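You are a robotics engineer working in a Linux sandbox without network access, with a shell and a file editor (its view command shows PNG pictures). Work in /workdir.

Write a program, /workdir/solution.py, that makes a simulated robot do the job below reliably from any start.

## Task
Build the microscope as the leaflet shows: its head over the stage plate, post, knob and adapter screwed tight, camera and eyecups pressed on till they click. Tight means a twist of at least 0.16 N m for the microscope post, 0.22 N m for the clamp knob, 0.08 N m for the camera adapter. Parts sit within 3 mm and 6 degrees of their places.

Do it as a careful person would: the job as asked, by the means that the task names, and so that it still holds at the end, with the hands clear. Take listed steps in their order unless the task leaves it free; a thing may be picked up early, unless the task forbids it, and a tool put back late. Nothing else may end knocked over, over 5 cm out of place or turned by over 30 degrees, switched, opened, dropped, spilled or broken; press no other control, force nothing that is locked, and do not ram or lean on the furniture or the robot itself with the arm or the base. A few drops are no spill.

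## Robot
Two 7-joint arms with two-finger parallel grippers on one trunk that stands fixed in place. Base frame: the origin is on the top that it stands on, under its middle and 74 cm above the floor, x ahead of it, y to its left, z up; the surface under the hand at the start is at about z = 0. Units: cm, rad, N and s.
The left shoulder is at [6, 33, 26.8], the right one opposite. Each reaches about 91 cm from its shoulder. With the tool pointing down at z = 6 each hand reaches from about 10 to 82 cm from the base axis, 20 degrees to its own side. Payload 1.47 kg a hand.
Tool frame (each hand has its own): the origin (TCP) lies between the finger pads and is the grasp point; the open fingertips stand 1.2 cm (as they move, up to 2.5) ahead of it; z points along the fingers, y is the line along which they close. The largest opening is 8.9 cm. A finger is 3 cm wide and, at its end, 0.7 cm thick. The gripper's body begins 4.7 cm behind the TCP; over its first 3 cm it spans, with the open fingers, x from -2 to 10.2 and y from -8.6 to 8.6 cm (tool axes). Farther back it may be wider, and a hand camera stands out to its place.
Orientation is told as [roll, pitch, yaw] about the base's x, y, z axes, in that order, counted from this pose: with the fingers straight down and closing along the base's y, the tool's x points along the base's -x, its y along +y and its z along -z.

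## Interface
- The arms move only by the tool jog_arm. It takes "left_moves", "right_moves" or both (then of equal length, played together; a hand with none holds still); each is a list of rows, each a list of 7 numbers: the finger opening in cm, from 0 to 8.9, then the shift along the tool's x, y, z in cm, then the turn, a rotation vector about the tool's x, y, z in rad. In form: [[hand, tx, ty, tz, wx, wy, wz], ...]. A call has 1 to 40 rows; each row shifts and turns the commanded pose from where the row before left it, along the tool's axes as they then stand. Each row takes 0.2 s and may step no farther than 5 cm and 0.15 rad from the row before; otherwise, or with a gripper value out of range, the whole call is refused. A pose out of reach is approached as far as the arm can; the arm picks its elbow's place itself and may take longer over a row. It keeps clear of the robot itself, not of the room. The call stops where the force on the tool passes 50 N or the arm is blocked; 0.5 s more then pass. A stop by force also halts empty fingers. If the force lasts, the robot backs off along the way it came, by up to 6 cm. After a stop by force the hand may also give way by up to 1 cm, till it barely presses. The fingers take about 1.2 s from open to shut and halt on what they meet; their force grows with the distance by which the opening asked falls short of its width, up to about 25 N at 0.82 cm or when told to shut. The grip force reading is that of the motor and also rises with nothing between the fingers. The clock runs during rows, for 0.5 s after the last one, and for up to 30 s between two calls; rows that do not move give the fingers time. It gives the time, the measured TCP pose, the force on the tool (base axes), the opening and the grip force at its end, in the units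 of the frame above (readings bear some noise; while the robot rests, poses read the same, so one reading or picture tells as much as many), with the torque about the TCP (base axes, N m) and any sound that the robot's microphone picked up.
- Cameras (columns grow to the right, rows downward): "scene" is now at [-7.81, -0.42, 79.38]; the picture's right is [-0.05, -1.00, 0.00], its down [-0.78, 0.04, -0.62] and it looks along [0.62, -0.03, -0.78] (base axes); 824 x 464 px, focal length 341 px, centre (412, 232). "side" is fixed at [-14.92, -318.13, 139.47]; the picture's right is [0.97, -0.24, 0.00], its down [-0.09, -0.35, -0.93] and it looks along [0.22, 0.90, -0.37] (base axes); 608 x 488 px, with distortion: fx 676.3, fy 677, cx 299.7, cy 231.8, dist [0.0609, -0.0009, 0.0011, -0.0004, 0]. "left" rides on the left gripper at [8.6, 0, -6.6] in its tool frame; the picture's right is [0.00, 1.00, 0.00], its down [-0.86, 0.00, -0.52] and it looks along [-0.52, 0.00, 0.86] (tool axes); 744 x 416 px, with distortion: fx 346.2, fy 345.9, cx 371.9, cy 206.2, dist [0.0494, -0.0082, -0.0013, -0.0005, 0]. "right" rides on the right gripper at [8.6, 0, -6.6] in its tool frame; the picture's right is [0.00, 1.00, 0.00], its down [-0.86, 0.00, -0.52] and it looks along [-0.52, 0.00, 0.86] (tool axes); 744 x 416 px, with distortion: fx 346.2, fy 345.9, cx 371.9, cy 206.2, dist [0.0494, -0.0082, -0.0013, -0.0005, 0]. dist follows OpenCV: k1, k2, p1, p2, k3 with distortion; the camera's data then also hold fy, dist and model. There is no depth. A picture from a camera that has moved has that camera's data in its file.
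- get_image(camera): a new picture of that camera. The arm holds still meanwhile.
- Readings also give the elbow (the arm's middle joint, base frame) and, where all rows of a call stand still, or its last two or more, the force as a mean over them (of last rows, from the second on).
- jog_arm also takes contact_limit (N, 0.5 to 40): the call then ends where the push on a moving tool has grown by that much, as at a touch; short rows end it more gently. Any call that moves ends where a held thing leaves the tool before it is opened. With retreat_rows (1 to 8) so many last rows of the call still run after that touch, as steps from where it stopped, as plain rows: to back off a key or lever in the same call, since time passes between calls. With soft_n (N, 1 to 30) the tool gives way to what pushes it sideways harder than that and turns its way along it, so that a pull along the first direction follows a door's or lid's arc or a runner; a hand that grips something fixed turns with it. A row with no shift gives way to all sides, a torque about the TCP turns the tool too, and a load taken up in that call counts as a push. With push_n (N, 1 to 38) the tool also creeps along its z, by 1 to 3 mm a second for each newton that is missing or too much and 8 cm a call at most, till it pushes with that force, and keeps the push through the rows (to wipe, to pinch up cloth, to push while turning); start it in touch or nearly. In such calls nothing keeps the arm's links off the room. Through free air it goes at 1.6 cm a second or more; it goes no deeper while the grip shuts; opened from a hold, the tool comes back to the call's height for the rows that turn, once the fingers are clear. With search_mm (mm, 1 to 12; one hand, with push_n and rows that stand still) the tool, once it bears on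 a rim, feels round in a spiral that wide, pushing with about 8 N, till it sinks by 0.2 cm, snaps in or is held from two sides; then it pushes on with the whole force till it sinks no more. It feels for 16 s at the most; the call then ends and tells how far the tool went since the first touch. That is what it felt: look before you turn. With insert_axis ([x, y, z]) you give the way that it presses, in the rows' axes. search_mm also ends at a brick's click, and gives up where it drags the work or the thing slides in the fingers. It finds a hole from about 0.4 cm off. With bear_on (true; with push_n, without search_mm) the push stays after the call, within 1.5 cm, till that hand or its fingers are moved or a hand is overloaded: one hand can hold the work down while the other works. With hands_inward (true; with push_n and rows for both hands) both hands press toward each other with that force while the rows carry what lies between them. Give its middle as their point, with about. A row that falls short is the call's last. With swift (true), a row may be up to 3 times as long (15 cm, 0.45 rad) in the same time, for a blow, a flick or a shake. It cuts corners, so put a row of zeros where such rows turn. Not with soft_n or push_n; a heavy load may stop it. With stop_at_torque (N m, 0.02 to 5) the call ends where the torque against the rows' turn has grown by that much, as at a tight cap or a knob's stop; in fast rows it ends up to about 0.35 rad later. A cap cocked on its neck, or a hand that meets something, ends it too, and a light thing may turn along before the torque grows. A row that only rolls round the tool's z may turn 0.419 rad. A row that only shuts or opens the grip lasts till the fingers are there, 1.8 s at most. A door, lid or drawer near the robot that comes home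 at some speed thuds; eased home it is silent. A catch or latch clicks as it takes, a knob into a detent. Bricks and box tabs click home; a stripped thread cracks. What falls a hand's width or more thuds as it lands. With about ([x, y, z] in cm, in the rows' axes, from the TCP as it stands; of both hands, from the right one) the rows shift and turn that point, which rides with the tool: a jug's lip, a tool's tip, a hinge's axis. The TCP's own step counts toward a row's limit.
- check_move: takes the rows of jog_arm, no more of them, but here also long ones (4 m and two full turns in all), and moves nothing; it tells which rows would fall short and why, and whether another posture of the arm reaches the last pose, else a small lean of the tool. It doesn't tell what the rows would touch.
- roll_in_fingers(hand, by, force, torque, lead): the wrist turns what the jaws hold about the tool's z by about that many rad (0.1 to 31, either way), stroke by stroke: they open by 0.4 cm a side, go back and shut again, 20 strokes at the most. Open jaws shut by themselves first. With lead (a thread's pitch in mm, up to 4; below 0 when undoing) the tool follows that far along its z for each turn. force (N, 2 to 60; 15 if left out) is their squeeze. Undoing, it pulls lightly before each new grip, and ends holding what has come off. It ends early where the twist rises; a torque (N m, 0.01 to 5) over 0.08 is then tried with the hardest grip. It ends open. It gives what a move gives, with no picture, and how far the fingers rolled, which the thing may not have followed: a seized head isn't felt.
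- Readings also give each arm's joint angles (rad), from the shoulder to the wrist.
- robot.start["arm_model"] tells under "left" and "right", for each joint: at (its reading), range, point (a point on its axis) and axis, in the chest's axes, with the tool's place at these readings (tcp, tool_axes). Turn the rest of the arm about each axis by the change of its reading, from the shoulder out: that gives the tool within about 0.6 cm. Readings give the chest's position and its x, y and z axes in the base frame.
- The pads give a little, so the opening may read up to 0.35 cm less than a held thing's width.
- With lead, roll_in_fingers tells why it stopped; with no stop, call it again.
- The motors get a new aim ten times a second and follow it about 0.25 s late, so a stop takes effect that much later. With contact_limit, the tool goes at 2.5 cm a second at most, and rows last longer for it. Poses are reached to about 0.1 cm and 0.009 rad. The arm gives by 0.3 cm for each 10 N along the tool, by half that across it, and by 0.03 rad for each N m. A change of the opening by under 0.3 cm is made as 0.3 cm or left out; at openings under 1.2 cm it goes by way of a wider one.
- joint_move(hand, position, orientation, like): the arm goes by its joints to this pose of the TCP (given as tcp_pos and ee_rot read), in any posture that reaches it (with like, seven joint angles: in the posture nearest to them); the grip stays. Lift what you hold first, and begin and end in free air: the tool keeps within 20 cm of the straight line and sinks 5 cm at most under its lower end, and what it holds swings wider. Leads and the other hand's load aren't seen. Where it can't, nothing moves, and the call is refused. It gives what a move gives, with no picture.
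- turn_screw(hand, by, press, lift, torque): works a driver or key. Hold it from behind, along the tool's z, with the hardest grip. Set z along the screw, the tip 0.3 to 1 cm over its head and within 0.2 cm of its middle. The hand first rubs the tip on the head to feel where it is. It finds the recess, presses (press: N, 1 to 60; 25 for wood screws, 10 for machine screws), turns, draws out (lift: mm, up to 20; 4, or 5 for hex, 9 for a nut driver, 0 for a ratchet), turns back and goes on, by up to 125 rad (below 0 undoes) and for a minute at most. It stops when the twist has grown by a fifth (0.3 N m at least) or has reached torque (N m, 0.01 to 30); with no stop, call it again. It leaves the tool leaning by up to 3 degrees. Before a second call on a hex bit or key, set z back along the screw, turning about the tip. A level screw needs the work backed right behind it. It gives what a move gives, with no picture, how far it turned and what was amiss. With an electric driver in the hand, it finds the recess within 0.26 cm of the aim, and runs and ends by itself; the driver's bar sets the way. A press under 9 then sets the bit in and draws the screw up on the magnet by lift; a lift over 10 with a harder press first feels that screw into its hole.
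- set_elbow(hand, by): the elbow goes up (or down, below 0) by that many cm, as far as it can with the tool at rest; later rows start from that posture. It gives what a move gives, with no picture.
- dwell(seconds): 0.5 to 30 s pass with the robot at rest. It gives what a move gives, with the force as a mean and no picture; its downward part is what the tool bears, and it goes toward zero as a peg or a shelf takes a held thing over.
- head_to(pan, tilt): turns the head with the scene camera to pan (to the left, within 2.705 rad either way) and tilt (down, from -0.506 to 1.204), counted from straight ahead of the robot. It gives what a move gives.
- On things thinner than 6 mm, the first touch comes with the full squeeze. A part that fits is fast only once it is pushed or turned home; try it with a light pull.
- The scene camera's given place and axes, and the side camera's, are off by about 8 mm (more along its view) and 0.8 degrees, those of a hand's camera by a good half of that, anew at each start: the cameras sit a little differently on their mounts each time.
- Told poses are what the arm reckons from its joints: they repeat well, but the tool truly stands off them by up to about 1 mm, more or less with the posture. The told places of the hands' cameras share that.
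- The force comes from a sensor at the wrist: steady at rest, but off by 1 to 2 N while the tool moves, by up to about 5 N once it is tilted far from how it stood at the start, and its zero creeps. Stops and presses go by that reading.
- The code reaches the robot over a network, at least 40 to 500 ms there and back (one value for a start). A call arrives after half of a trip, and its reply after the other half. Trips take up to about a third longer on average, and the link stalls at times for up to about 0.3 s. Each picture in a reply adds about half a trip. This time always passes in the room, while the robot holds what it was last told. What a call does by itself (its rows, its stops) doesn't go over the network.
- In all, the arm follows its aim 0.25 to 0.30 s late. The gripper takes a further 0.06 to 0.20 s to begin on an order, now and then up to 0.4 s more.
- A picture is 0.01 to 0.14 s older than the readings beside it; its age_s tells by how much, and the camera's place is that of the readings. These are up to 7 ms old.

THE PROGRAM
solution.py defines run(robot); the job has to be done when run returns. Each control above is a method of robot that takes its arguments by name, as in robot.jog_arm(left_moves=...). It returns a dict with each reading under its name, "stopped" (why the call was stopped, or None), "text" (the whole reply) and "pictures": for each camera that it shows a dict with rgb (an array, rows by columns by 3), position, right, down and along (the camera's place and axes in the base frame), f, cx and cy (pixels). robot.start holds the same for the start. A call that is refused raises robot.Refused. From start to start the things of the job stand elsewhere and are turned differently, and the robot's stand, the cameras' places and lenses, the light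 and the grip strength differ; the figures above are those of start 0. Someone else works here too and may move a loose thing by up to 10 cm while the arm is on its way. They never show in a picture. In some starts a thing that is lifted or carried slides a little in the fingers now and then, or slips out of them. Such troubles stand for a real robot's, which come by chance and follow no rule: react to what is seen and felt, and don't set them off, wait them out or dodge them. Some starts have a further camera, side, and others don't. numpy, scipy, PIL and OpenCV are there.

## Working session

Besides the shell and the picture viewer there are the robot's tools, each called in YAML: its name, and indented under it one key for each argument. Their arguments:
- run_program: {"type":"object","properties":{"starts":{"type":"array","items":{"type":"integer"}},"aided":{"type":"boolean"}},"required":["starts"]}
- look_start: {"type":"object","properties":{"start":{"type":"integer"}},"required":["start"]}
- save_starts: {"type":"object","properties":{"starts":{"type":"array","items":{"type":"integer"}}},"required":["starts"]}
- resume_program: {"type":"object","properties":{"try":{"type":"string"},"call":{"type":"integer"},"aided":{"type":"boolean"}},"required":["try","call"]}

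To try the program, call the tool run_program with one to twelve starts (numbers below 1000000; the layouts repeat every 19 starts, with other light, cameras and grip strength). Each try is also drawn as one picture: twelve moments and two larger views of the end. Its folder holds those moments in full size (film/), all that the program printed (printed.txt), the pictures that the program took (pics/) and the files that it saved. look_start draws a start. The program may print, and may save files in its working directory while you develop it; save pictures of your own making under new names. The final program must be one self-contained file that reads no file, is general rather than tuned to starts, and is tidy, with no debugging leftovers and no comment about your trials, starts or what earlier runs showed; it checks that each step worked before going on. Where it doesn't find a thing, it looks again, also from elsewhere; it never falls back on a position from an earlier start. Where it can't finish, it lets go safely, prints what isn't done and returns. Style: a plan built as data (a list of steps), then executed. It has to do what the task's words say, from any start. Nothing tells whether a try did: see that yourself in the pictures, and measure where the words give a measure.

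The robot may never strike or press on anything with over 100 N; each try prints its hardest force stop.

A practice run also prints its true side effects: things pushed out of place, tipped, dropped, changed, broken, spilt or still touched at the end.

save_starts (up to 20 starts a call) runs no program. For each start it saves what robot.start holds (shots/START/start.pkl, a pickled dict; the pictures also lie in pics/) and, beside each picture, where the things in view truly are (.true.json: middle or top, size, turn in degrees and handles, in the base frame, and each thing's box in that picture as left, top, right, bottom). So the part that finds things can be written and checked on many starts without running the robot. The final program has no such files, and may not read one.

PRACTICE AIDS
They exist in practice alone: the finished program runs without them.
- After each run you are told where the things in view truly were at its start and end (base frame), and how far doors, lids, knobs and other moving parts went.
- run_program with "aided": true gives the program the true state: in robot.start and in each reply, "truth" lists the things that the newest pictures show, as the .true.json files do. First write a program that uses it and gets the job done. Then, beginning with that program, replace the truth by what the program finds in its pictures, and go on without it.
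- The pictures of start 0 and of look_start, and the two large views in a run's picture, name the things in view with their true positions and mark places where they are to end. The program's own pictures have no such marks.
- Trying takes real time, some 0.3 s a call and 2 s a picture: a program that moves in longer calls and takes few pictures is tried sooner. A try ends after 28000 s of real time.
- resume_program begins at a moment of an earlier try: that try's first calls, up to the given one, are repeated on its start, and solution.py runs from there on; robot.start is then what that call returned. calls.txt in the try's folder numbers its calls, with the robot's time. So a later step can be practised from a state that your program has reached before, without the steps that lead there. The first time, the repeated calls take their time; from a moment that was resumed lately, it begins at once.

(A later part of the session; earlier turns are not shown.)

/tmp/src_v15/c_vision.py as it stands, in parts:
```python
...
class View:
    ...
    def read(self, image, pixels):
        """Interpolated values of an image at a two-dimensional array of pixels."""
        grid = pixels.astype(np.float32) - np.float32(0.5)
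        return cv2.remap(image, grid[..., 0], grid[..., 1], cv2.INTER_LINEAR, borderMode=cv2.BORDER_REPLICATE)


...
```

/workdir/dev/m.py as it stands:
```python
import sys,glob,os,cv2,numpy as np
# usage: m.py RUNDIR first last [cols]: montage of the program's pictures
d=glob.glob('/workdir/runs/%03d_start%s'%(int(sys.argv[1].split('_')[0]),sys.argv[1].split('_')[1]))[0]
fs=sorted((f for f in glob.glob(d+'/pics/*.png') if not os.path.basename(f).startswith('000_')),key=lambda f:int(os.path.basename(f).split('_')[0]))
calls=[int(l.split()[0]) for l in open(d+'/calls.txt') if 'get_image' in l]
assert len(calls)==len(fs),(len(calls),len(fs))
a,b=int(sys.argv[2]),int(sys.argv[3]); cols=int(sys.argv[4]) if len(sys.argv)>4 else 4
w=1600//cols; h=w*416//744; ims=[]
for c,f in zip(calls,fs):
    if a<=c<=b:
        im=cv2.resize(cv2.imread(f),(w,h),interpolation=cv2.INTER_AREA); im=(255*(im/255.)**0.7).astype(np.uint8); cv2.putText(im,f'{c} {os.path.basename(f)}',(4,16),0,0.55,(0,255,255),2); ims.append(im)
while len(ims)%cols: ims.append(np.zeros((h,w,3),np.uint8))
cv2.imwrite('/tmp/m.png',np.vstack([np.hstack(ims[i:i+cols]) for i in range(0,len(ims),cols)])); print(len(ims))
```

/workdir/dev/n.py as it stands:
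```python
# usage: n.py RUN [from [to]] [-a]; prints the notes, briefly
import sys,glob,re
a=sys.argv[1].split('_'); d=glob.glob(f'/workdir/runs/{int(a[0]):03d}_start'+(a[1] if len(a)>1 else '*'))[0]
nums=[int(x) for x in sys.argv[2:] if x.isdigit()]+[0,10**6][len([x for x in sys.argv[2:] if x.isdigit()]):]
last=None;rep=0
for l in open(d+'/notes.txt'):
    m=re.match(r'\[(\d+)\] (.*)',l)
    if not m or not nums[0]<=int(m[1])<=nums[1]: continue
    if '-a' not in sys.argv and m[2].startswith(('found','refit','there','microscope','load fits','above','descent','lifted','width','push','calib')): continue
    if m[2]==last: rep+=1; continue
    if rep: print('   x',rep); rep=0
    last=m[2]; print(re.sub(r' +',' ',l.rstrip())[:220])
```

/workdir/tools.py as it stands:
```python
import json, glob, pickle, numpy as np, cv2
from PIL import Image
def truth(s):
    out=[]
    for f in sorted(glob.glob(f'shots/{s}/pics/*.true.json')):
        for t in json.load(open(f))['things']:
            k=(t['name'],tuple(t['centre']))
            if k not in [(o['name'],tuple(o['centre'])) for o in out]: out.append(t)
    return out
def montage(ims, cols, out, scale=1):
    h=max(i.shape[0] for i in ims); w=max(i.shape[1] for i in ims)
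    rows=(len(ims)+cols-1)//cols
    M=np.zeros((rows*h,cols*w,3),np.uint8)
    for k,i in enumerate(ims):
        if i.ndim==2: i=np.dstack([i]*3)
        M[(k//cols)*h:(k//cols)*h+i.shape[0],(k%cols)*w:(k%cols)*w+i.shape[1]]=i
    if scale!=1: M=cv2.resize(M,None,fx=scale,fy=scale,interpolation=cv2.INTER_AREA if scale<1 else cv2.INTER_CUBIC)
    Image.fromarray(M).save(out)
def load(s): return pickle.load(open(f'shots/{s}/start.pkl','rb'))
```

```bash
cd /workdir && ls; ls -d */*187* *187* 2>/dev/null
```

```text
build.py
dev
pics
runs
shots
solution.py
src
start0
tools.py
runs/064_start187
```

```bash
cd /workdir && ls runs/064_start187 runs/064_start187/film | head -40; python3 dev/m.py 064_187 196 230 3 && echo ok; python3 dev/n.py 064_187 180 240 | cut -c1-200 | head -40
```

```text
runs/064_start187:
calls.txt
check.pkl
film
film.png
log.pkl
notes.txt
pics
printed.txt
solution.py

runs/064_start187/film:
00_0s.png
01_40s.png
02_78s.png
03_114s.png
04_145s.png
05_186s.png
06_262s.png
07_330s.png
08_411s.png
09_535s.png
10_750s.png
11_845s.png
12
ok
[181] seated left lamp [-0. 0.02 0.13] [-0.01 2.23 -0.51] 0.61
[181] == right lamp t 338.10
[181] leg lamp 9.93 right 43 2.00 [ 54.03 -28.82 1.31] False
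[190] leg lamp 9.97 right 43 2.00 [ 54.03 -28.82 1.31] False
[201] load lamp [0.05 0.01 0.06] [-0. 0.01 0.01] sight -0.11 0.50
[202] HEARD thud
[202] STOP joint_move stopped (right hand): the held thing left the tool; the commanded pose is now the measured one
[202] TROUBLE the lamp has slipped stopped (right hand): the held thing left the tool; the commanded pose is now the measured one ['', 'thud']
[203] HEARD thud, thud
[212] seek lamp [[ -0.93 -0.05 0.38] / [ 81.5 -28.65 0.37]] 0.02
[234] seek lamp [[-0.19 0.94 0.28] / [72.99 10.06 0.41]] 0.04
```

View /workdir/runs/064_start187/film/07_330s.png

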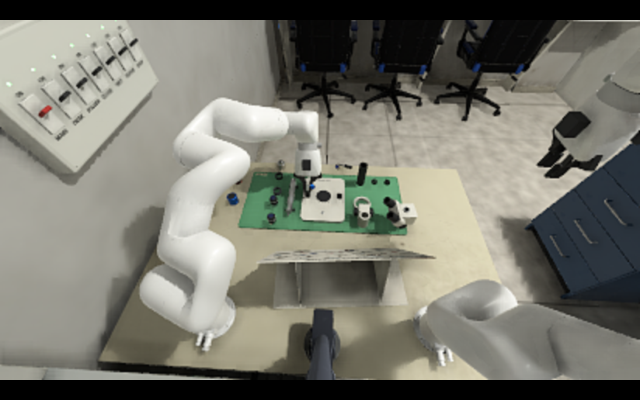

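View /tmp/m.png

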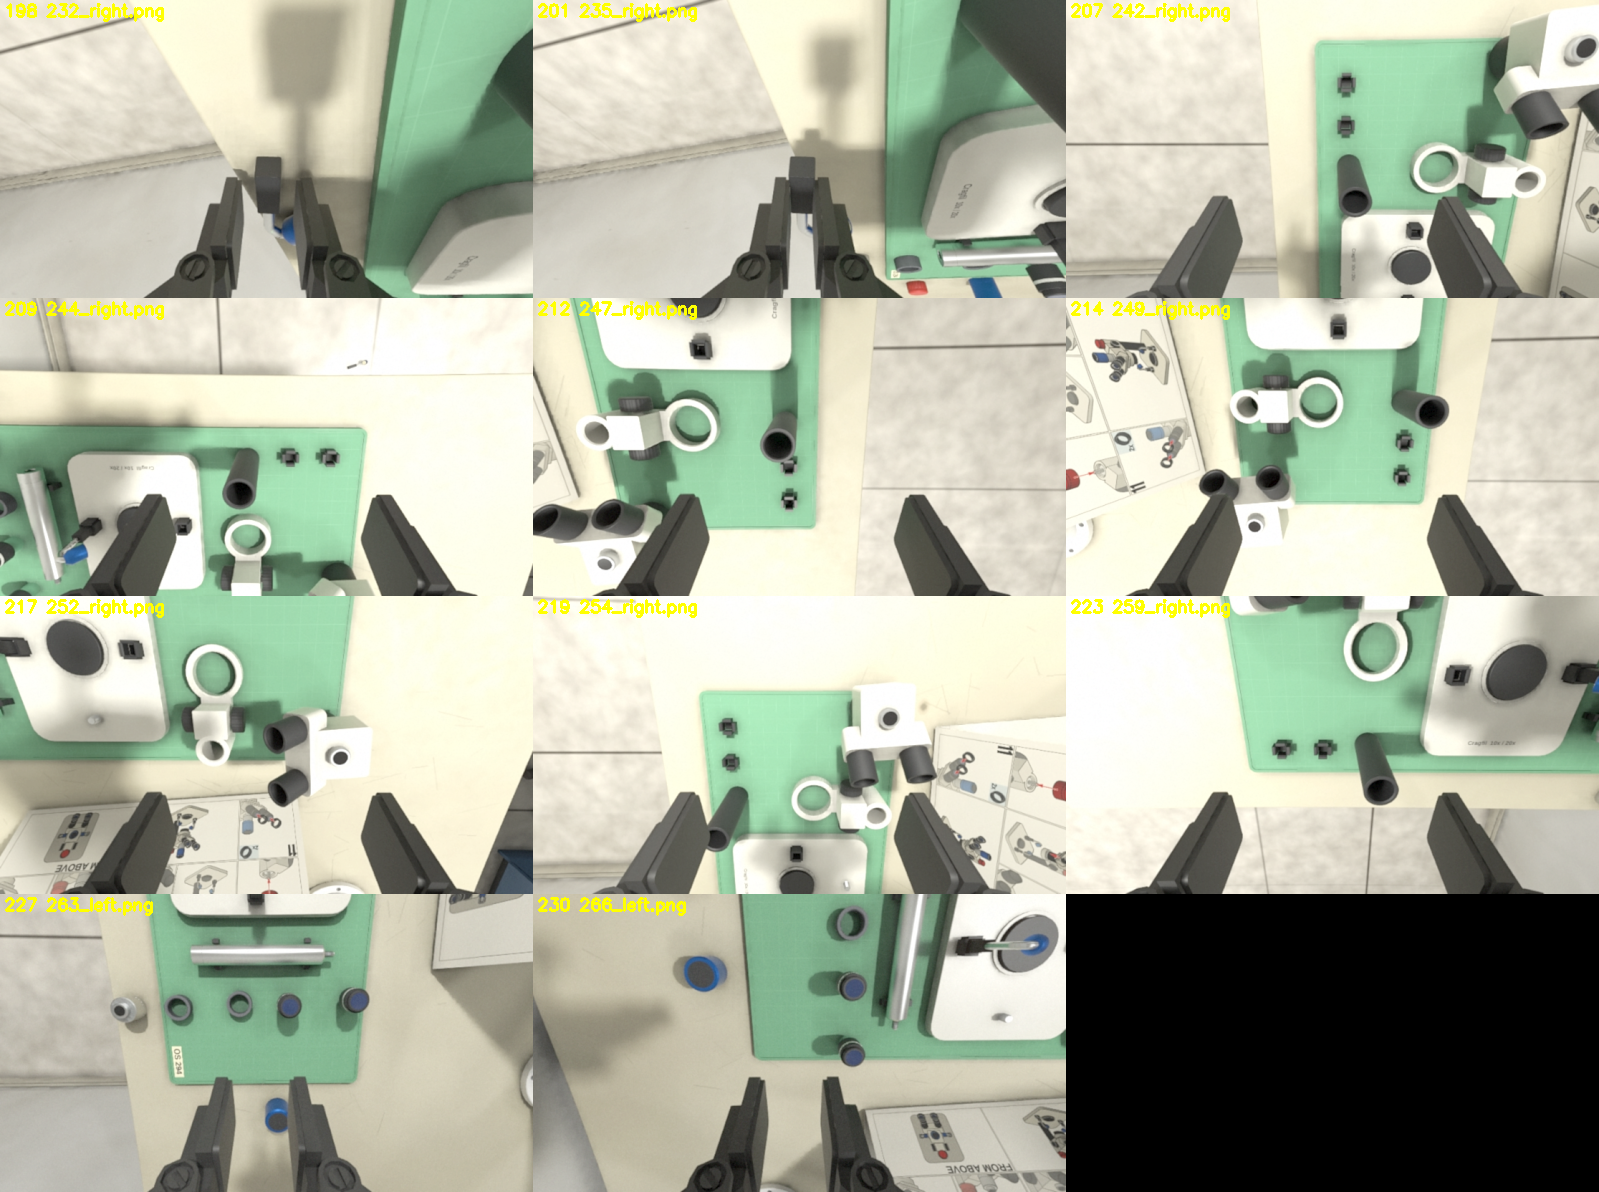

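```bash
cd /workdir && cat dev/t71.py; grep -l "has slipped" runs/*/notes.txt runs/*/printed.txt 2>/dev/null | sed 's#/[a-z]*.txt##' | sort -u | tr '\n' ' '; sed -n 1,40p dev/env.py
```

```text
import pickle,numpy as np,sys,glob
np.set_printoptions(precision=1,suppress=True,linewidth=200)
a=sys.argv[1].split('_'); d=glob.glob(f'/workdir/runs/{int(a[0]):03d}_start'+a[1])[0]
log=pickle.load(open(d+'/log.pkl','rb')); name=sys.argv[4]
for i in range(int(sys.argv[2]),int(sys.argv[3])):
    n,k,r=log[i]
    if not isinstance(r,dict): print(i,n,'refused'); continue
    t=[(x['centre'],x.get('tilt')) for x in r.get('truth',[]) if name in x['name']]
    if 't' not in r: print(i,n,t); continue
    print(i,n,k.get('hand') or [x[:-6] for x in k if 'moves' in x],'t',r['t'],'L',np.array(r['left_tcp_pos']),r['left_grip_width'],'R',np.array(r['right_tcp_pos']),r['right_grip_width'],t,r.get('heard') or '')
runs/027_start47 runs/027_start50 runs/027_start51 runs/027_start52 runs/029_start55 runs/029_start56 runs/029_start59 runs/029_start60 runs/031_start73 runs/031_start78 runs/031_start79 runs/032_start81 runs/032_start83 runs/038_start123 runs/043_start131 runs/043_start132 runs/044_start138 runs/051_start162 runs/053_start138 runs/053_start163 runs/054_start157 runs/054_start158 runs/054_start167 runs/055_start166 runs/056_start157 runs/056_start166 runs/059_start140 runs/059_start157 runs/059_start162 runs/062_start170 runs/062_start171 runs/063_start176 runs/063_start179 runs/064_start187 import sys,glob,os; os.chdir('/workdir'); sys.path.insert(0,'/workdir'); sys.path.insert(0,'/workdir/dev')
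from tools import *
for _f in sorted(glob.glob('src/*.py')): exec(compile(open(_f).read(),_f,'exec'))
np.set_printoptions(precision=2,suppress=True,linewidth=200)
def overlay(v,items,size=400,pad=14,centre=None):
    O=[(Outline(v,S,T),T) for S,T in items]; pts=[o.locate(T)[0] for o,T in O if len(o.points)]
    if not pts: return np.zeros((size,size,3),np.uint8)
    at=np.vstack(pts)
    lo=np.maximum(at.min(0)-pad,0).astype(int); hi=np.minimum(at.max(0)+pad,v.size).astype(int); k=size/max(hi-lo)
    im=cv2.resize((255*(v.raw[lo[1]:hi[1],lo[0]:hi[0]]/255.)**0.6).astype(np.uint8),None,fx=k,fy=k,interpolation=cv2.INTER_CUBIC)
    for p in at: cv2.circle(im,tuple((((p-lo)*k-0.5)*16).astype(int)),12,(255,40,0),-1,cv2.LINE_AA,4)
    return im
def rundir(run):
    a=str(run).split('_'); return glob.glob(f'/workdir/runs/{int(a[0]):03d}_start'+(a[1] if len(a)>1 else '*'))[0]
def getlog(run):
    d=rundir(run); log=pickle.load(open(d+'/log.pkl','rb'))
    files=sorted(f for f in glob.glob(d+'/pics/*.png') if not os.path.basename(f).startswith('000_')); files.sort(key=lambda f:int(os.path.basename(f).split('_')[0])); k=0
    k=len(files)-sum(len(r['pictures']) for n,a,r in log[1:] if isinstance(r,dict) and r.get('pictures'))
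    class Lazy(dict):
        def __missing__(s,key):
            if key=='rgb': return np.array(Image.open(s['file']).convert('RGB'))
            raise KeyError(key)
    for c,p in list((log[0][2].get('pictures') or {}).items()): log[0][2]['pictures'][c]=Lazy(p,file=f'{d}/pics/000_{c}.png')
    for name,a,rep in log[1:]:
        if isinstance(rep,dict) and rep.get('pictures'):
            for c,p in list(rep['pictures'].items()):
                rep['pictures'][c]=Lazy(p,file=files[k]); assert files[k].endswith(c+'.png'),(files[k],c); k+=1
    return log
def start_of(run): return int(rundir(run).split('start')[-1])
class Replay:
    class Refused(Exception): pass
    class End(BaseException): pass
    def __init__(s,run,upto=None): s.log=getlog(run); s.start=s.log[0][2]; s.n=0; s.upto=upto or len(s.log)-1
    def __getattr__(s,name):
        def call(**k):
            s.n+=1
            if s.n>s.upto: raise s.End('end')
            nm,a,rep=s.log[s.n]
            if nm!=name: raise s.End(f'diverged at {s.n}: {name} vs {nm}')
            if isinstance(rep,str): raise s.Refused(rep)
```

```bash
cd /workdir && cat > dev/t79.py <<'EOF'
import pickle,numpy as np,sys,glob,re,os
np.set_printoptions(precision=1,suppress=True,linewidth=200)
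names={'lamp':'spot lamp','post':'post','plate':'stage plate','sleeve':'sleeve','arm':'focus arm','knob':'knob','head':'head','adapter':'adapter','camera':'camera','eyepiece':'eyepiece','eyecup':'eyecup'}
for d in sorted(glob.glob('runs/*/notes.txt')):
    d=os.path.dirname(d); run=int(d[5:8])
    if run in (38,53,59) or run<27: continue
    txt=open(d+'/notes.txt').read()
    ms=re.findall(r'\[(\d+)\] TROUBLE the (.*?) has slipped',txt)
    if not ms or not os.path.exists(d+'/log.pkl'): continue
    log=pickle.load(open(d+'/log.pkl','rb'))
    for i,k in ms:
        i=int(i); n,a,r=log[i]
        side=a.get('hand') or [x[:-6] for x in a if 'moves' in x][0]
        # last closing
        j=i
        while j>0 and not (log[j][0]=='jog_arm' and isinstance(log[j][2],dict) and any(len(v)==1 and abs(np.array(v[0][1:])).max()==0 for kk,v in log[j][1].items() if 'moves' in kk)): j-=1
        prev=[x for x in log[:i] if isinstance(x[2],dict) and side+'_tcp_pos' in x[2]][-1][2]
        key=names[k.split()[-1]]
        later=[x[2]['truth'] for x in log[i+1:i+6] if isinstance(x[2],dict) and 'truth' in x[2]]
        tr=[t['centre'] for t in (later[-1] if later else []) if key in t['name']]
        p=np.array(r[side+'_tcp_pos'])
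        tr=min(tr,key=lambda c:np.linalg.norm(np.array(c[:2])-p[:2])) if tr else None
        print(d[5:],k,i,n,'calls since grip',i-j,'dt',round(r['t']-log[j][2]['t'],1),'grip',np.array(log[j][2][side+'_tcp_pos']),'from',np.array(prev[side+'_tcp_pos']),'to',p,'rest',tr)
EOF
python3 dev/t79.py
```

```text
027_start47 lamp 121 joint_move calls since grip 3 dt 5.5 grip [44.  39.2  3.1] from [43.9 39.1  8.1] to [53.4 19.5 13.9] rest [53.6, 19.0, 2.5]
027_start47 focus arm 342 jog_arm calls since grip 1 dt 2.6 grip [ 37.4 -13.5   5.7] from [ 37.4 -13.5   5.7] to [ 37.5 -13.5  10.6] rest [40.4, -13.4, 3.7]
027_start50 lamp 84 jog_arm calls since grip 1 dt 2.8 grip [ 54.4 -26.4   4.1] from [ 54.4 -26.4   4.1] to [ 54.4 -26.3   9.1] rest [55.3, -28.1, 1.5]
027_start51 lamp 140 jog_arm calls since grip 1 dt 2.7 grip [ 59.4 -37.9   3.5] from [ 59.4 -37.9   3.5] to [ 59.4 -37.9   8.5] rest [57.7, -36.3, 1.5]
027_start52 lamp 81 jog_arm calls since grip 1 dt 1.9 grip [70.5  5.1  3.3] from [70.5  5.1  3.3] to [70.5  5.1  6.3] rest [70.2, 7.9, 0.8]
027_start52 lamp 165 joint_move calls since grip 3 dt 5.8 grip [ 38.9 -23.2   3.6] from [ 38.8 -23.2   8.7] to [47.  -8.  26.2] rest [48.2, -7.2, 2.4]
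029_start55 lamp 83 jog_arm calls since grip 0 dt 0.0 grip [ 67.9 -27.9   8.3] from [ 67.9 -27.9   8.3] to [ 67.9 -27.9   8.3] rest [67.7, -27.4, 1.2]
029_start55 sleeve 190 jog_arm calls since grip 0 dt 0.0 grip [ 57.4 -22.6  16.4] from [ 57.4 -22.6  16.4] to [ 57.4 -22.6  16.4] rest [57.5, -22.6, 6.2]
029_start55 post 271 jog_arm calls since grip 0 dt 0.0 grip [53.   5.2  8.7] from [53.   5.2  8.7] to [53.   5.2  8.7] rest [51.3, 4.9, 2.4]
029_start55 focus arm 382 jog_arm calls since grip 0 dt 0.0 grip [ 40.4 -23.9  18.5] from [ 40.4 -23.9  18.5] to [ 40.4 -23.9  18.5] rest [42.0, -23.9, 3.7]
029_start55 knob 442 jog_arm calls since grip 0 dt 0.0 grip [66.1 -6.3 13.1] from [66.1 -6.3 13.1] to [66.1 -6.3 13.1] rest [66.7, -6.3, 1.5]
029_start55 head 524 jog_arm calls since grip 0 dt 0.0 grip [ 39.1 -37.3  14.9] from [ 39.1 -37.3  14.9] to [ 39.1 -37.3  14.9] rest [41.1, -38.9, 6.6]
029_start55 adapter 580 jog_arm calls since grip 0 dt 0.0 grip [55.6 21.7 14.9] from [55.6 21.7 14.9] to [55.6 21.7 14.9] rest [56.9, 22.1, 2.6]
029_start56 lamp 137 jog_arm calls since grip 0 dt 0.0 grip [ 69.5 -19.2   8. ] from [ 69.5 -19.2   8. ] to [ 69.5 -19.2   8. ] rest [57.0, -27.0, -73.2]
029_start59 stage plate 53 jog_arm calls since grip 0 dt 0.0 grip [63.9 40.9 10.9] from [63.9 40.9 10.9] to [63.9 40.9 10.9] rest [63.9, 40.7, 0.4]
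029_start59 lamp 131 jog_arm calls since grip 0 dt 0.0 grip [ 57.3 -42.3   8.3] from [ 57.3 -42.3   8.3] to [ 57.3 -42.3   8.3] rest [53.0, -47.6, 0.8]
029_start59 lamp 239 jog_arm calls since grip 0 dt 0.0 grip [ 57.2 -42.    8.3] from [ 57.2 -42.    8.3] to [ 57.2 -42.    8.3] rest [56.4, -46.6, 1.8]
029_start59 head 294 jog_arm calls since grip 0 dt 0.0 grip [ 51.5 -14.9  16.1] from [ 51.5 -14.8  16.1] to [ 51.5 -14.9  16.1] rest [56.9, -19.0, 5.3]
029_start59 post 405 jog_arm calls since grip 0 dt 0.0 grip [ 41.  -26.6  26.9] from [ 41.  -26.6  27. ] to [ 41.  -26.6  26.9] rest [41.1, -26.6, 9.8]
029_start59 sleeve 514 jog_arm calls since grip 0 dt 0.0 grip [ 35.5 -33.4  14.4] from [ 35.5 -33.4  14.4] to [ 35.5 -33.4  14.4] rest [34.2, -34.2, 5.5]
029_start59 knob 594 jog_arm calls since grip 0 dt 0.0 grip [42.1 37.5  7.7] from [42.1 37.4  7.7] to [42.1 37.5  7.7] rest [38.9, 35.7, 1.3]
029_start59 adapter 714 jog_arm calls since grip 0 dt 0.0 grip [59.6 28.1  8.8] from [59.6 28.1  8.8] to [59.6 28.1  8.8] rest [59.5, 28.4, 2.6]
029_start59 camera 778 jog_arm calls since grip 0 dt 0.0 grip [48.3 16.3 30.3] from [48.3 16.3 30.3] to [48.3 16.3 30.3] rest [46.9, 18.5, 2.7]
029_start59 eyepiece 811 jog_arm calls since grip 0 dt 0.0 grip [48.4 22.8 10.6] from [48.4 22.8 10.6] to [48.4 22.8 10.6] rest [48.5, 21.7, 3.2]
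029_start60 lamp 85 jog_arm calls since grip 0 dt 0.0 grip [ 57.3 -35.    9.1] from [ 57.3 -35.    9.1] to [ 57.3 -35.    9.1] rest [54.8, -37.5, 0.8]
031_start73 lamp 159 jog_arm calls since grip 1 dt 2.2 grip [42.6 28.8  3.8] from [42.6 28.8  3.8] to [42.6 28.8  7.8] rest [41.4, 30.2, 1.5]
031_start78 lamp 80 jog_arm calls since grip 1 dt 1.9 grip [ 67.7 -25.2   3.5] from [ 67.7 -25.2   3.5] to [ 67.7 -25.2   6.8] rest [67.7, -22.6, 0.8]
031_start78 camera 474 jog_arm calls since grip 1 dt 2.8 grip [43.1 27.8  3.9] from [43.1 27.8  3.9] to [43.1 27.9  8.8] rest [43.4, 27.8, 2.6]
031_start78 camera 500 joint_move calls since grip 3 dt 5.2 grip [43.4 27.8  3.8] from [43.4 27.8  8.8] to [43.4 27.8  8.7] rest [43.5, 27.6, 2.6]
031_start79 eyepiece 482 jog_arm calls since grip 1 dt 2.9 grip [40.6 22.   5.5] from [40.6 22.   5.5] to [40.6 22.  10.5] rest [41.5, 21.6, 3.2]
032_start81 camera 468 joint_move calls since grip 4 dt 6.3 grip [59.9 25.2  4. ] from [59.9 25.2 17.2] to [58.8 16.1 19.4] rest [60.1, 15.8, 2.7]
032_start83 adapter 457 jog_arm calls since grip 1 dt 2.4 grip [69.3 14.3  3. ] from [69.3 14.3  3. ] to [69.3 14.3  7. ] rest [69.9, 14.2, 1.9]
043_start131 eyepiece 482 jog_arm calls since grip 1 dt 2.0 grip [46.9 11.5  5.5] from [46.9 11.5  5.5] to [46.9 11.5  9.2] rest [48.0, 11.9, 3.2]
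043_start131 eyepiece 561 joint_move calls since grip 3 dt 4.9 grip [41.  11.7  5.5] from [40.9 11.6 10.5] to [44.2  6.2 13.3] rest [42.6, 10.1, 3.2]
043_start132 lamp 151 jog_arm calls since grip 1 dt 2.6 grip [ 61.6 -45.6   3.1] from [ 61.6 -45.6   3.1] to [ 61.6 -45.6   8.1] rest [60.8, -49.5, 0.8]
043_start132 lamp 172 jog_arm calls since grip 1 dt 2.3 grip [ 62.1 -49.2   2.9] from [ 62.1 -49.2   2.9] to [ 62.1 -49.2   7.9] rest [59.9, -52.4, 0.9]
044_start138 lamp 243 joint_move calls since grip 3 dt 5.5 grip [49.2 20.1  3.8] from [49.2 20.1  8.8] to [49.1 20.  16.9] rest [46.3, 24.1, 1.2]
051_start162 stage plate 70 jog_arm calls since grip 1 dt 2.5 grip [35.4 31.2  3. ] from [35.4 31.2  3. ] to [35.3 31.2  7.8] rest [35.6, 31.1, 0.9]
056_start157 lamp 106 jog_arm calls since grip 11 dt 19.0 grip [ 63.5 -25.9   4. ] from [50.6 -4.1 10.8] to [50.6 -4.3  9.2] rest [50.7, -1.5, 6.1]
056_start157 lamp 711 joint_move calls since grip 5 dt 9.2 grip [43.  -4.   6.5] from [46.9 -2.5 15.4] to [50.  -0.3 11.6] rest [49.1, -2.6, 6.1]
056_start157 lamp 757 joint_move calls since grip 3 dt 5.4 grip [48.2 -7.9  6.6] from [48.2 -8.  11.6] to [ 55.1 -29.7  25.6] rest [58.5, -31.6, 1.6]
056_start166 stage plate 63 joint_move calls since grip 3 dt 4.5 grip [39.3 33.8  3.2] from [39.3 33.8  8.2] to [49.  22.5 15.4] rest [47.6, 25.7, 1.1]
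062_start170 head 423 joint_move calls since grip 3 dt 5.1 grip [ 44.2 -35.1   8.3] from [ 44.2 -35.2  13.2] to [ 44.3 -35.2  21.6] rest [43.6, -44.8, 3.5]
062_start171 lamp 175 jog_arm calls since grip 1 dt 1.7 grip [ 63.7 -45.4   3.1] from [ 63.7 -45.4   3.1] to [ 63.8 -45.4   5.4] rest [62.2, -45.5, 0.9]
063_start176 lamp 142 jog_arm calls since grip 1 dt 2.5 grip [40.  34.7  2.9] from [40.  34.7  2.9] to [39.9 34.6  7.2] rest [39.9, 37.5, 0.8]
063_start179 eyepiece 586 jog_arm calls since grip 1 dt 1.9 grip [42.1 10.2  5.7] from [42.1 10.2  5.7] to [42.1 10.2  9.2] rest [42.4, 10.5, 3.2]
064_start187 lamp 137 jog_arm calls since grip 1 dt 1.4 grip [43.2 29.6  3.6] from [43.2 29.6  3.6] to [43.2 29.7  5.7] rest [42.3, 30.6, 1.5]
064_start187 lamp 202 joint_move calls since grip 3 dt 4.9 grip [71.1 -8.9  3.5] from [71.1 -8.9  8.4] to [ 66.3 -18.6  23. ] rest [52.1, 7.0, 6.1]
```

```bash
cd /workdir && grep -n "def ramp" -A4 src/a_geometry.py; grep -n "MAT_HALF\b" src/b_parts.py | head -3; cat dev/t77.py; cat dev/mock.py | head -60; cat dev/t10.py | head -50
```

```text
4:MAT_TOP, MAT_HALF = 0.7, np.array([14.5, 32.0])
# usage: t77.py RUN CHECKPOINT CALL : checkpoint 'at' = that checkpoint with the readings of a later call
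import pickle,sys,glob,copy
a=sys.argv[1].split('_'); d=glob.glob(f'/workdir/runs/{int(a[0]):03d}_start'+a[1])[0]
c=pickle.load(open(d+'/check.pkl','rb')); log=pickle.load(open(d+'/log.pkl','rb')); n=int(sys.argv[3])
s=copy.deepcopy(c[sys.argv[2]])
for i in range(s['call'],n+1):
    if isinstance(log[i][2],dict): s['readings'].update({k:v for k,v in log[i][2].items() if k!='pictures'})
s['call']=n; c['at']=s; pickle.dump(c,open(d+'/check.pkl','wb'))
# kinematic stand-in for the robot (no physics); pictures are blank
class Mock:
    class Refused(Exception): pass
    def __init__(s,start):
        s.start=start; s.st={k:v for k,v in start.items() if k not in('pictures',)}; s.arms={h:Arm(start,h) for h in('left','right')}; s.n=0; s.trace=[]
    def _set(s,h,q):
        T=s.arms[h].tools(q)[0]; s.st[h+'_joint angles']=list(q); s.st[h+'_tcp_pos']=list(T[:3,3]); s.st[h+'_ee_rot']=list(Rotation.from_matrix(T[:3,:3]@TOOL_DOWN).as_euler('xyz'))
    def _rep(s,dt=1,stopped=None): s.n+=1; s.st['t']+=dt; return dict(s.st,stopped=stopped,text='')
    def joint_move(s,hand,position,orientation,like): s._set(hand,np.array(like)); return s._rep(2)
    def jog_arm(s,left_moves=None,right_moves=None,**k):
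        for h,rows in(('left',left_moves),('right',right_moves)):
            if not rows: continue
            q=np.array(s.st[h+'_joint angles']); T=s.arms[h].tools(q)[0]
            for r in rows:
                T=T@pose(r[1:4],spin(r[4:])); qq,ok=s.arms[h].solve(T[None],q); q=qq[0]
                if not ok[0]: print('   MOCK: out of reach',h,T[:3,3],q)
            s._set(h,q); s.st[h+'_grip_width']=rows[-1][0]
        return s._rep(0.5+0.2*len(left_moves or right_moves))
    def get_image(s,camera):
        p=dict(s.start['pictures'][camera]); T=s.arms[camera].tools(np.array(s.st[camera+'_joint angles']))[0]@CAMERA_MOUNT
        p.update(position=T[:3,3],right=T[:3,0],down=T[:3,1],along=T[:3,2]); return dict(s._rep(0.1),pictures={camera:p})
from env import *
from t62 import parked as world
import time
for s in map(int,sys.argv[1:]) if sys.argv[1:] else range(19):
    bench=world(s)
    if not bench: continue
    t0=time.time(); done={'base':bench.one('base')}; line=''
    for step in [s for s in PLAN if isinstance(s,Step)][:int(os.environ.get('N',14))]:
        goal=done[step.host].T@step.seat; lead=goal[:3,2]*(step.depth+1.5); line+=f' {step.kind[:4]}:'
        for k in range(5):
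            things=[t for t in bench.all(step.kind) if not t.built]
            w=next_leg(bench,things,goal,lead,step.join=='screw')
            if w.cost<0: line+=f'[{w.thing.kind}]'
            if not np.isfinite(w.cost): line+='FAIL'; break
            line+=f"{w.hand.side[0].upper()}{np.degrees(np.arccos(-w.grip.T[2,2])):.0f}/{w.cost:.0f}"
            if w.T is goal: break
            w.thing.T=w.T; line+='^' if w.in_seat else '>'
        th=w.thing if w.thing.kind==step.kind else things[0]
        th.T=goal; th.built=True; done[step.name]=th
    print(s,line,'%.0fs'%(time.time()-t0),flush=True)
```

```bash
cd /workdir && grep -n "ramp" src/a_geometry.py src/b_parts.py src/c_vision.py | head; sed -n 40,80p dev/env.py; cat dev/rec.py 2>/dev/null | head -70; cat build.py
```

```text
src/c_vision.py:9:def ramp(value, low, high):
src/c_vision.py:40:        green = ramp((g - np.maximum(r, b)) / (g + 0.1), 0.07, 0.17)
src/c_vision.py:41:        blue = ramp((b - np.maximum(r, g)) / (b + 0.1), 0.10, 0.22)
src/c_vision.py:42:        red = ramp((r - np.maximum(g, b)) / (r + 0.1), 0.2, 0.35)
src/c_vision.py:44:        sand = ramp((r + g - 2 * b) / (r + g + 0.2), 0.035, 0.07)
src/c_vision.py:45:        black = grey * (1 - ramp(light, 0.33, 0.48)) * (1 - sand * ramp(light, 0.15, 0.3))
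src/c_vision.py:46:        white = grey * ramp(light, 0.25, 0.45) * (1 - sand)
src/c_vision.py:47:        metal = ramp(light, 0.1, 0.25) * (1 - blue) * (1 - red) * (1 - 0.7 * green) * (1 - 0.7 * sand)
src/c_vision.py:48:        slate = grey * (1 - ramp(light, 0.5, 0.68)) * (1 - sand * ramp(light, 0.15, 0.3))
            if isinstance(rep,str): raise s.Refused(rep)
            return rep
        return call
def pics_of(log): return [(i,a['camera'],rep['pictures'][a['camera']],rep) for i,(n,a,rep) in enumerate(log) if n=='get_image']

SURVEYS=['6_0']+[f'7_{s}' for s in range(20,31)]+[f'8_{s}' for s in range(32,38)]
NAMES={'stage plate':'stage plate','spot lamp':'lamp','spacer sleeve':'sleeve','focus arm':'focus arm','microscope head':'head','eyepiece':'eyepiece','microscope post':'post','clamp knob':'knob','eyecup':'eyecup','camera adapter':'adapter','microscope camera':'camera','microscope leaflet':'leaflet','microscope base':'base'}
def survey_data(run):
    log=getlog(run); r=Replay(run); readings=dict(r.start); hands={s:Hand(r,s,readings) for s in('left','right')}; views={'left':[],'right':[]}
    tr=truth(start_of(run)%19); b=[t for t in tr if 'base' in t['name']][0]['centre']
    for i,c,p,rep in pics_of(log)[:14]:
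        v=View(p); v.tool=v.told@inverse(CAMERA_MOUNT); v.screens=[s.moved(v.tool) for s in finger_solids(8.9)]; views[c].append(v)
    for c,h in hands.items():
        base,st=calibrate(h,views[c][:3],pose((b[0]+1,b[1]-1,0.7)))
        for v in views[c][3:]: v.set_mount(h.mount); v.set_white(h.white)
    return list(hands.values()),views,base,tr

exec(open('dev/rec.py').read().split('class Recorder')[0])
def note(*a): print(*[_fmt(x) for x in a])
def checkpoint(job,name): pass
def job_at(run,name):
    log=getlog(run); st=pickle.load(open(rundir(run)+'/check.pkl','rb'))[name]
    start=log[0][2] if not os.path.exists(rundir(run)+'/origin.pkl') else pickle.load(open(rundir(run)+'/origin.pkl','rb'))[0]
    r=Replay(run); r.n=st['call']; return restore(r,st,start)
import pickle as _pickle, time as _time, traceback as _tb
_REC=[None]; _CHECK={}; _NOTES=[]
np.set_printoptions(precision=2,suppress=True,linewidth=200)
def _fmt(a):
    if isinstance(a,(float,np.floating)): return '%.2f'%a
    return str(a).replace('\n',' / ')
def note(*a):
    _NOTES.append('[%d] '%(len(_REC[0].log)-1)+' '.join(_fmt(x) for x in a))
def rep(tag,hand,goal):
    note(tag,(hand.readings['stopped'] or '')[30:130],(inverse(goal)@hand.T@inverse(hand.grip))[:3,3],hand.reading('wrist_force'),hand.width,hand.sounds)
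def checkpoint(job,name):
    ix={id(t):i for i,t in enumerate(job.bench.things)}
    _CHECK[name]=dict(call=len(_REC[0].log)-1,things=[(t.kind,t.T.copy(),t.built,t.sunk,t.rolled) for t in job.bench.things],built={k:ix[id(t)] for k,t in job.bench.built.items()},
        hands=[dict(bias=h.bias,mount=h.mount,white=h.white,correction=h.correction,opening=h.opening,loose_opening=h.loose_opening,least_width=h.least_width,load_width=h.load_width,grip=h.grip,load=ix.get(id(h.load))) for h in job.hands],readings={k:v for k,v in job.hands[0].readings.items() if k!='pictures'})
    note('==',name,'t',job.hands[0].readings['t'])
def restore(robot,state,start):
    class R:
        def __getattr__(s,n): return getattr(robot,n)
    r=R(); r.start=start; job=Job(r); job.hands[0].readings.update(state['readings']); b=job.bench
    b.things=[Thing(*t) for t in state['things']]; b.built={k:b.things[i] for k,i in state['built'].items()}; b.set_room(pose(b.one('mat').T[:3,3]))
    for h,d in zip(job.hands,state['hands']):
        h.__dict__.update(d); h.load=None if d['load'] is None else b.things[d['load']]
    return job
class Recorder:
    """dev only: logs every call for offline replay"""
    def __init__(s, robot):
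        s._r=robot; s.start=robot.start; s.Refused=robot.Refused; s.log=[('start',{},s._strip(robot.start))]
    def _strip(s,rep):
        rep=dict(rep)
        if rep.get('pictures'): rep['pictures']={c:{k:v for k,v in p.items() if k!='rgb'} for c,p in rep['pictures'].items()}
        return rep
    def __getattr__(s,name):
        f=getattr(s._r,name)
        def call(**k):
            try: rep=f(**k)
            except s._r.Refused as e:
                s.log.append((name,k,str(e))); raise
            s.log.append((name,k,s._strip(rep)))
            if rep.get('heard'): note('HEARD',rep['heard'])
            if rep.get('stopped') and not any(w in rep['stopped'] for w in ('as was asked','torque asked','it sank')): note('STOP',name,rep['stopped'][:200])
            return rep
        return call
_run=run
def run(robot):
    r=_REC[0]=Recorder(robot)
    try: _run(r)
    except Exception: note(_tb.format_exc()[-500:]); print(_tb.format_exc()[-100:])
    finally:
        _pickle.dump(r.log,open('log.pkl','wb')); _pickle.dump(_CHECK,open('check.pkl','wb')); open('notes.txt','w').write('\n'.join(_NOTES)+'\n'); print('cpu %.0f'%_time.process_time())
import sys,glob,re
parts=[open(f).read().strip('\n') for f in sorted(glob.glob('/workdir/src/*.py'))]
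if sys.argv[1:]:
    parts+=[open('/workdir/dev/'+a+'.py').read().strip('\n') for a in sys.argv[1:]]
text='\n\n\n'.join(parts)+'\n'
if not sys.argv[1:]:
    text=re.sub(r'^ +(note|rep|checkpoint)\(.*\)\n','',text,flags=re.M)
open('/workdir/solution.py','w').write(text)
compile(text,'solution.py','exec')
```

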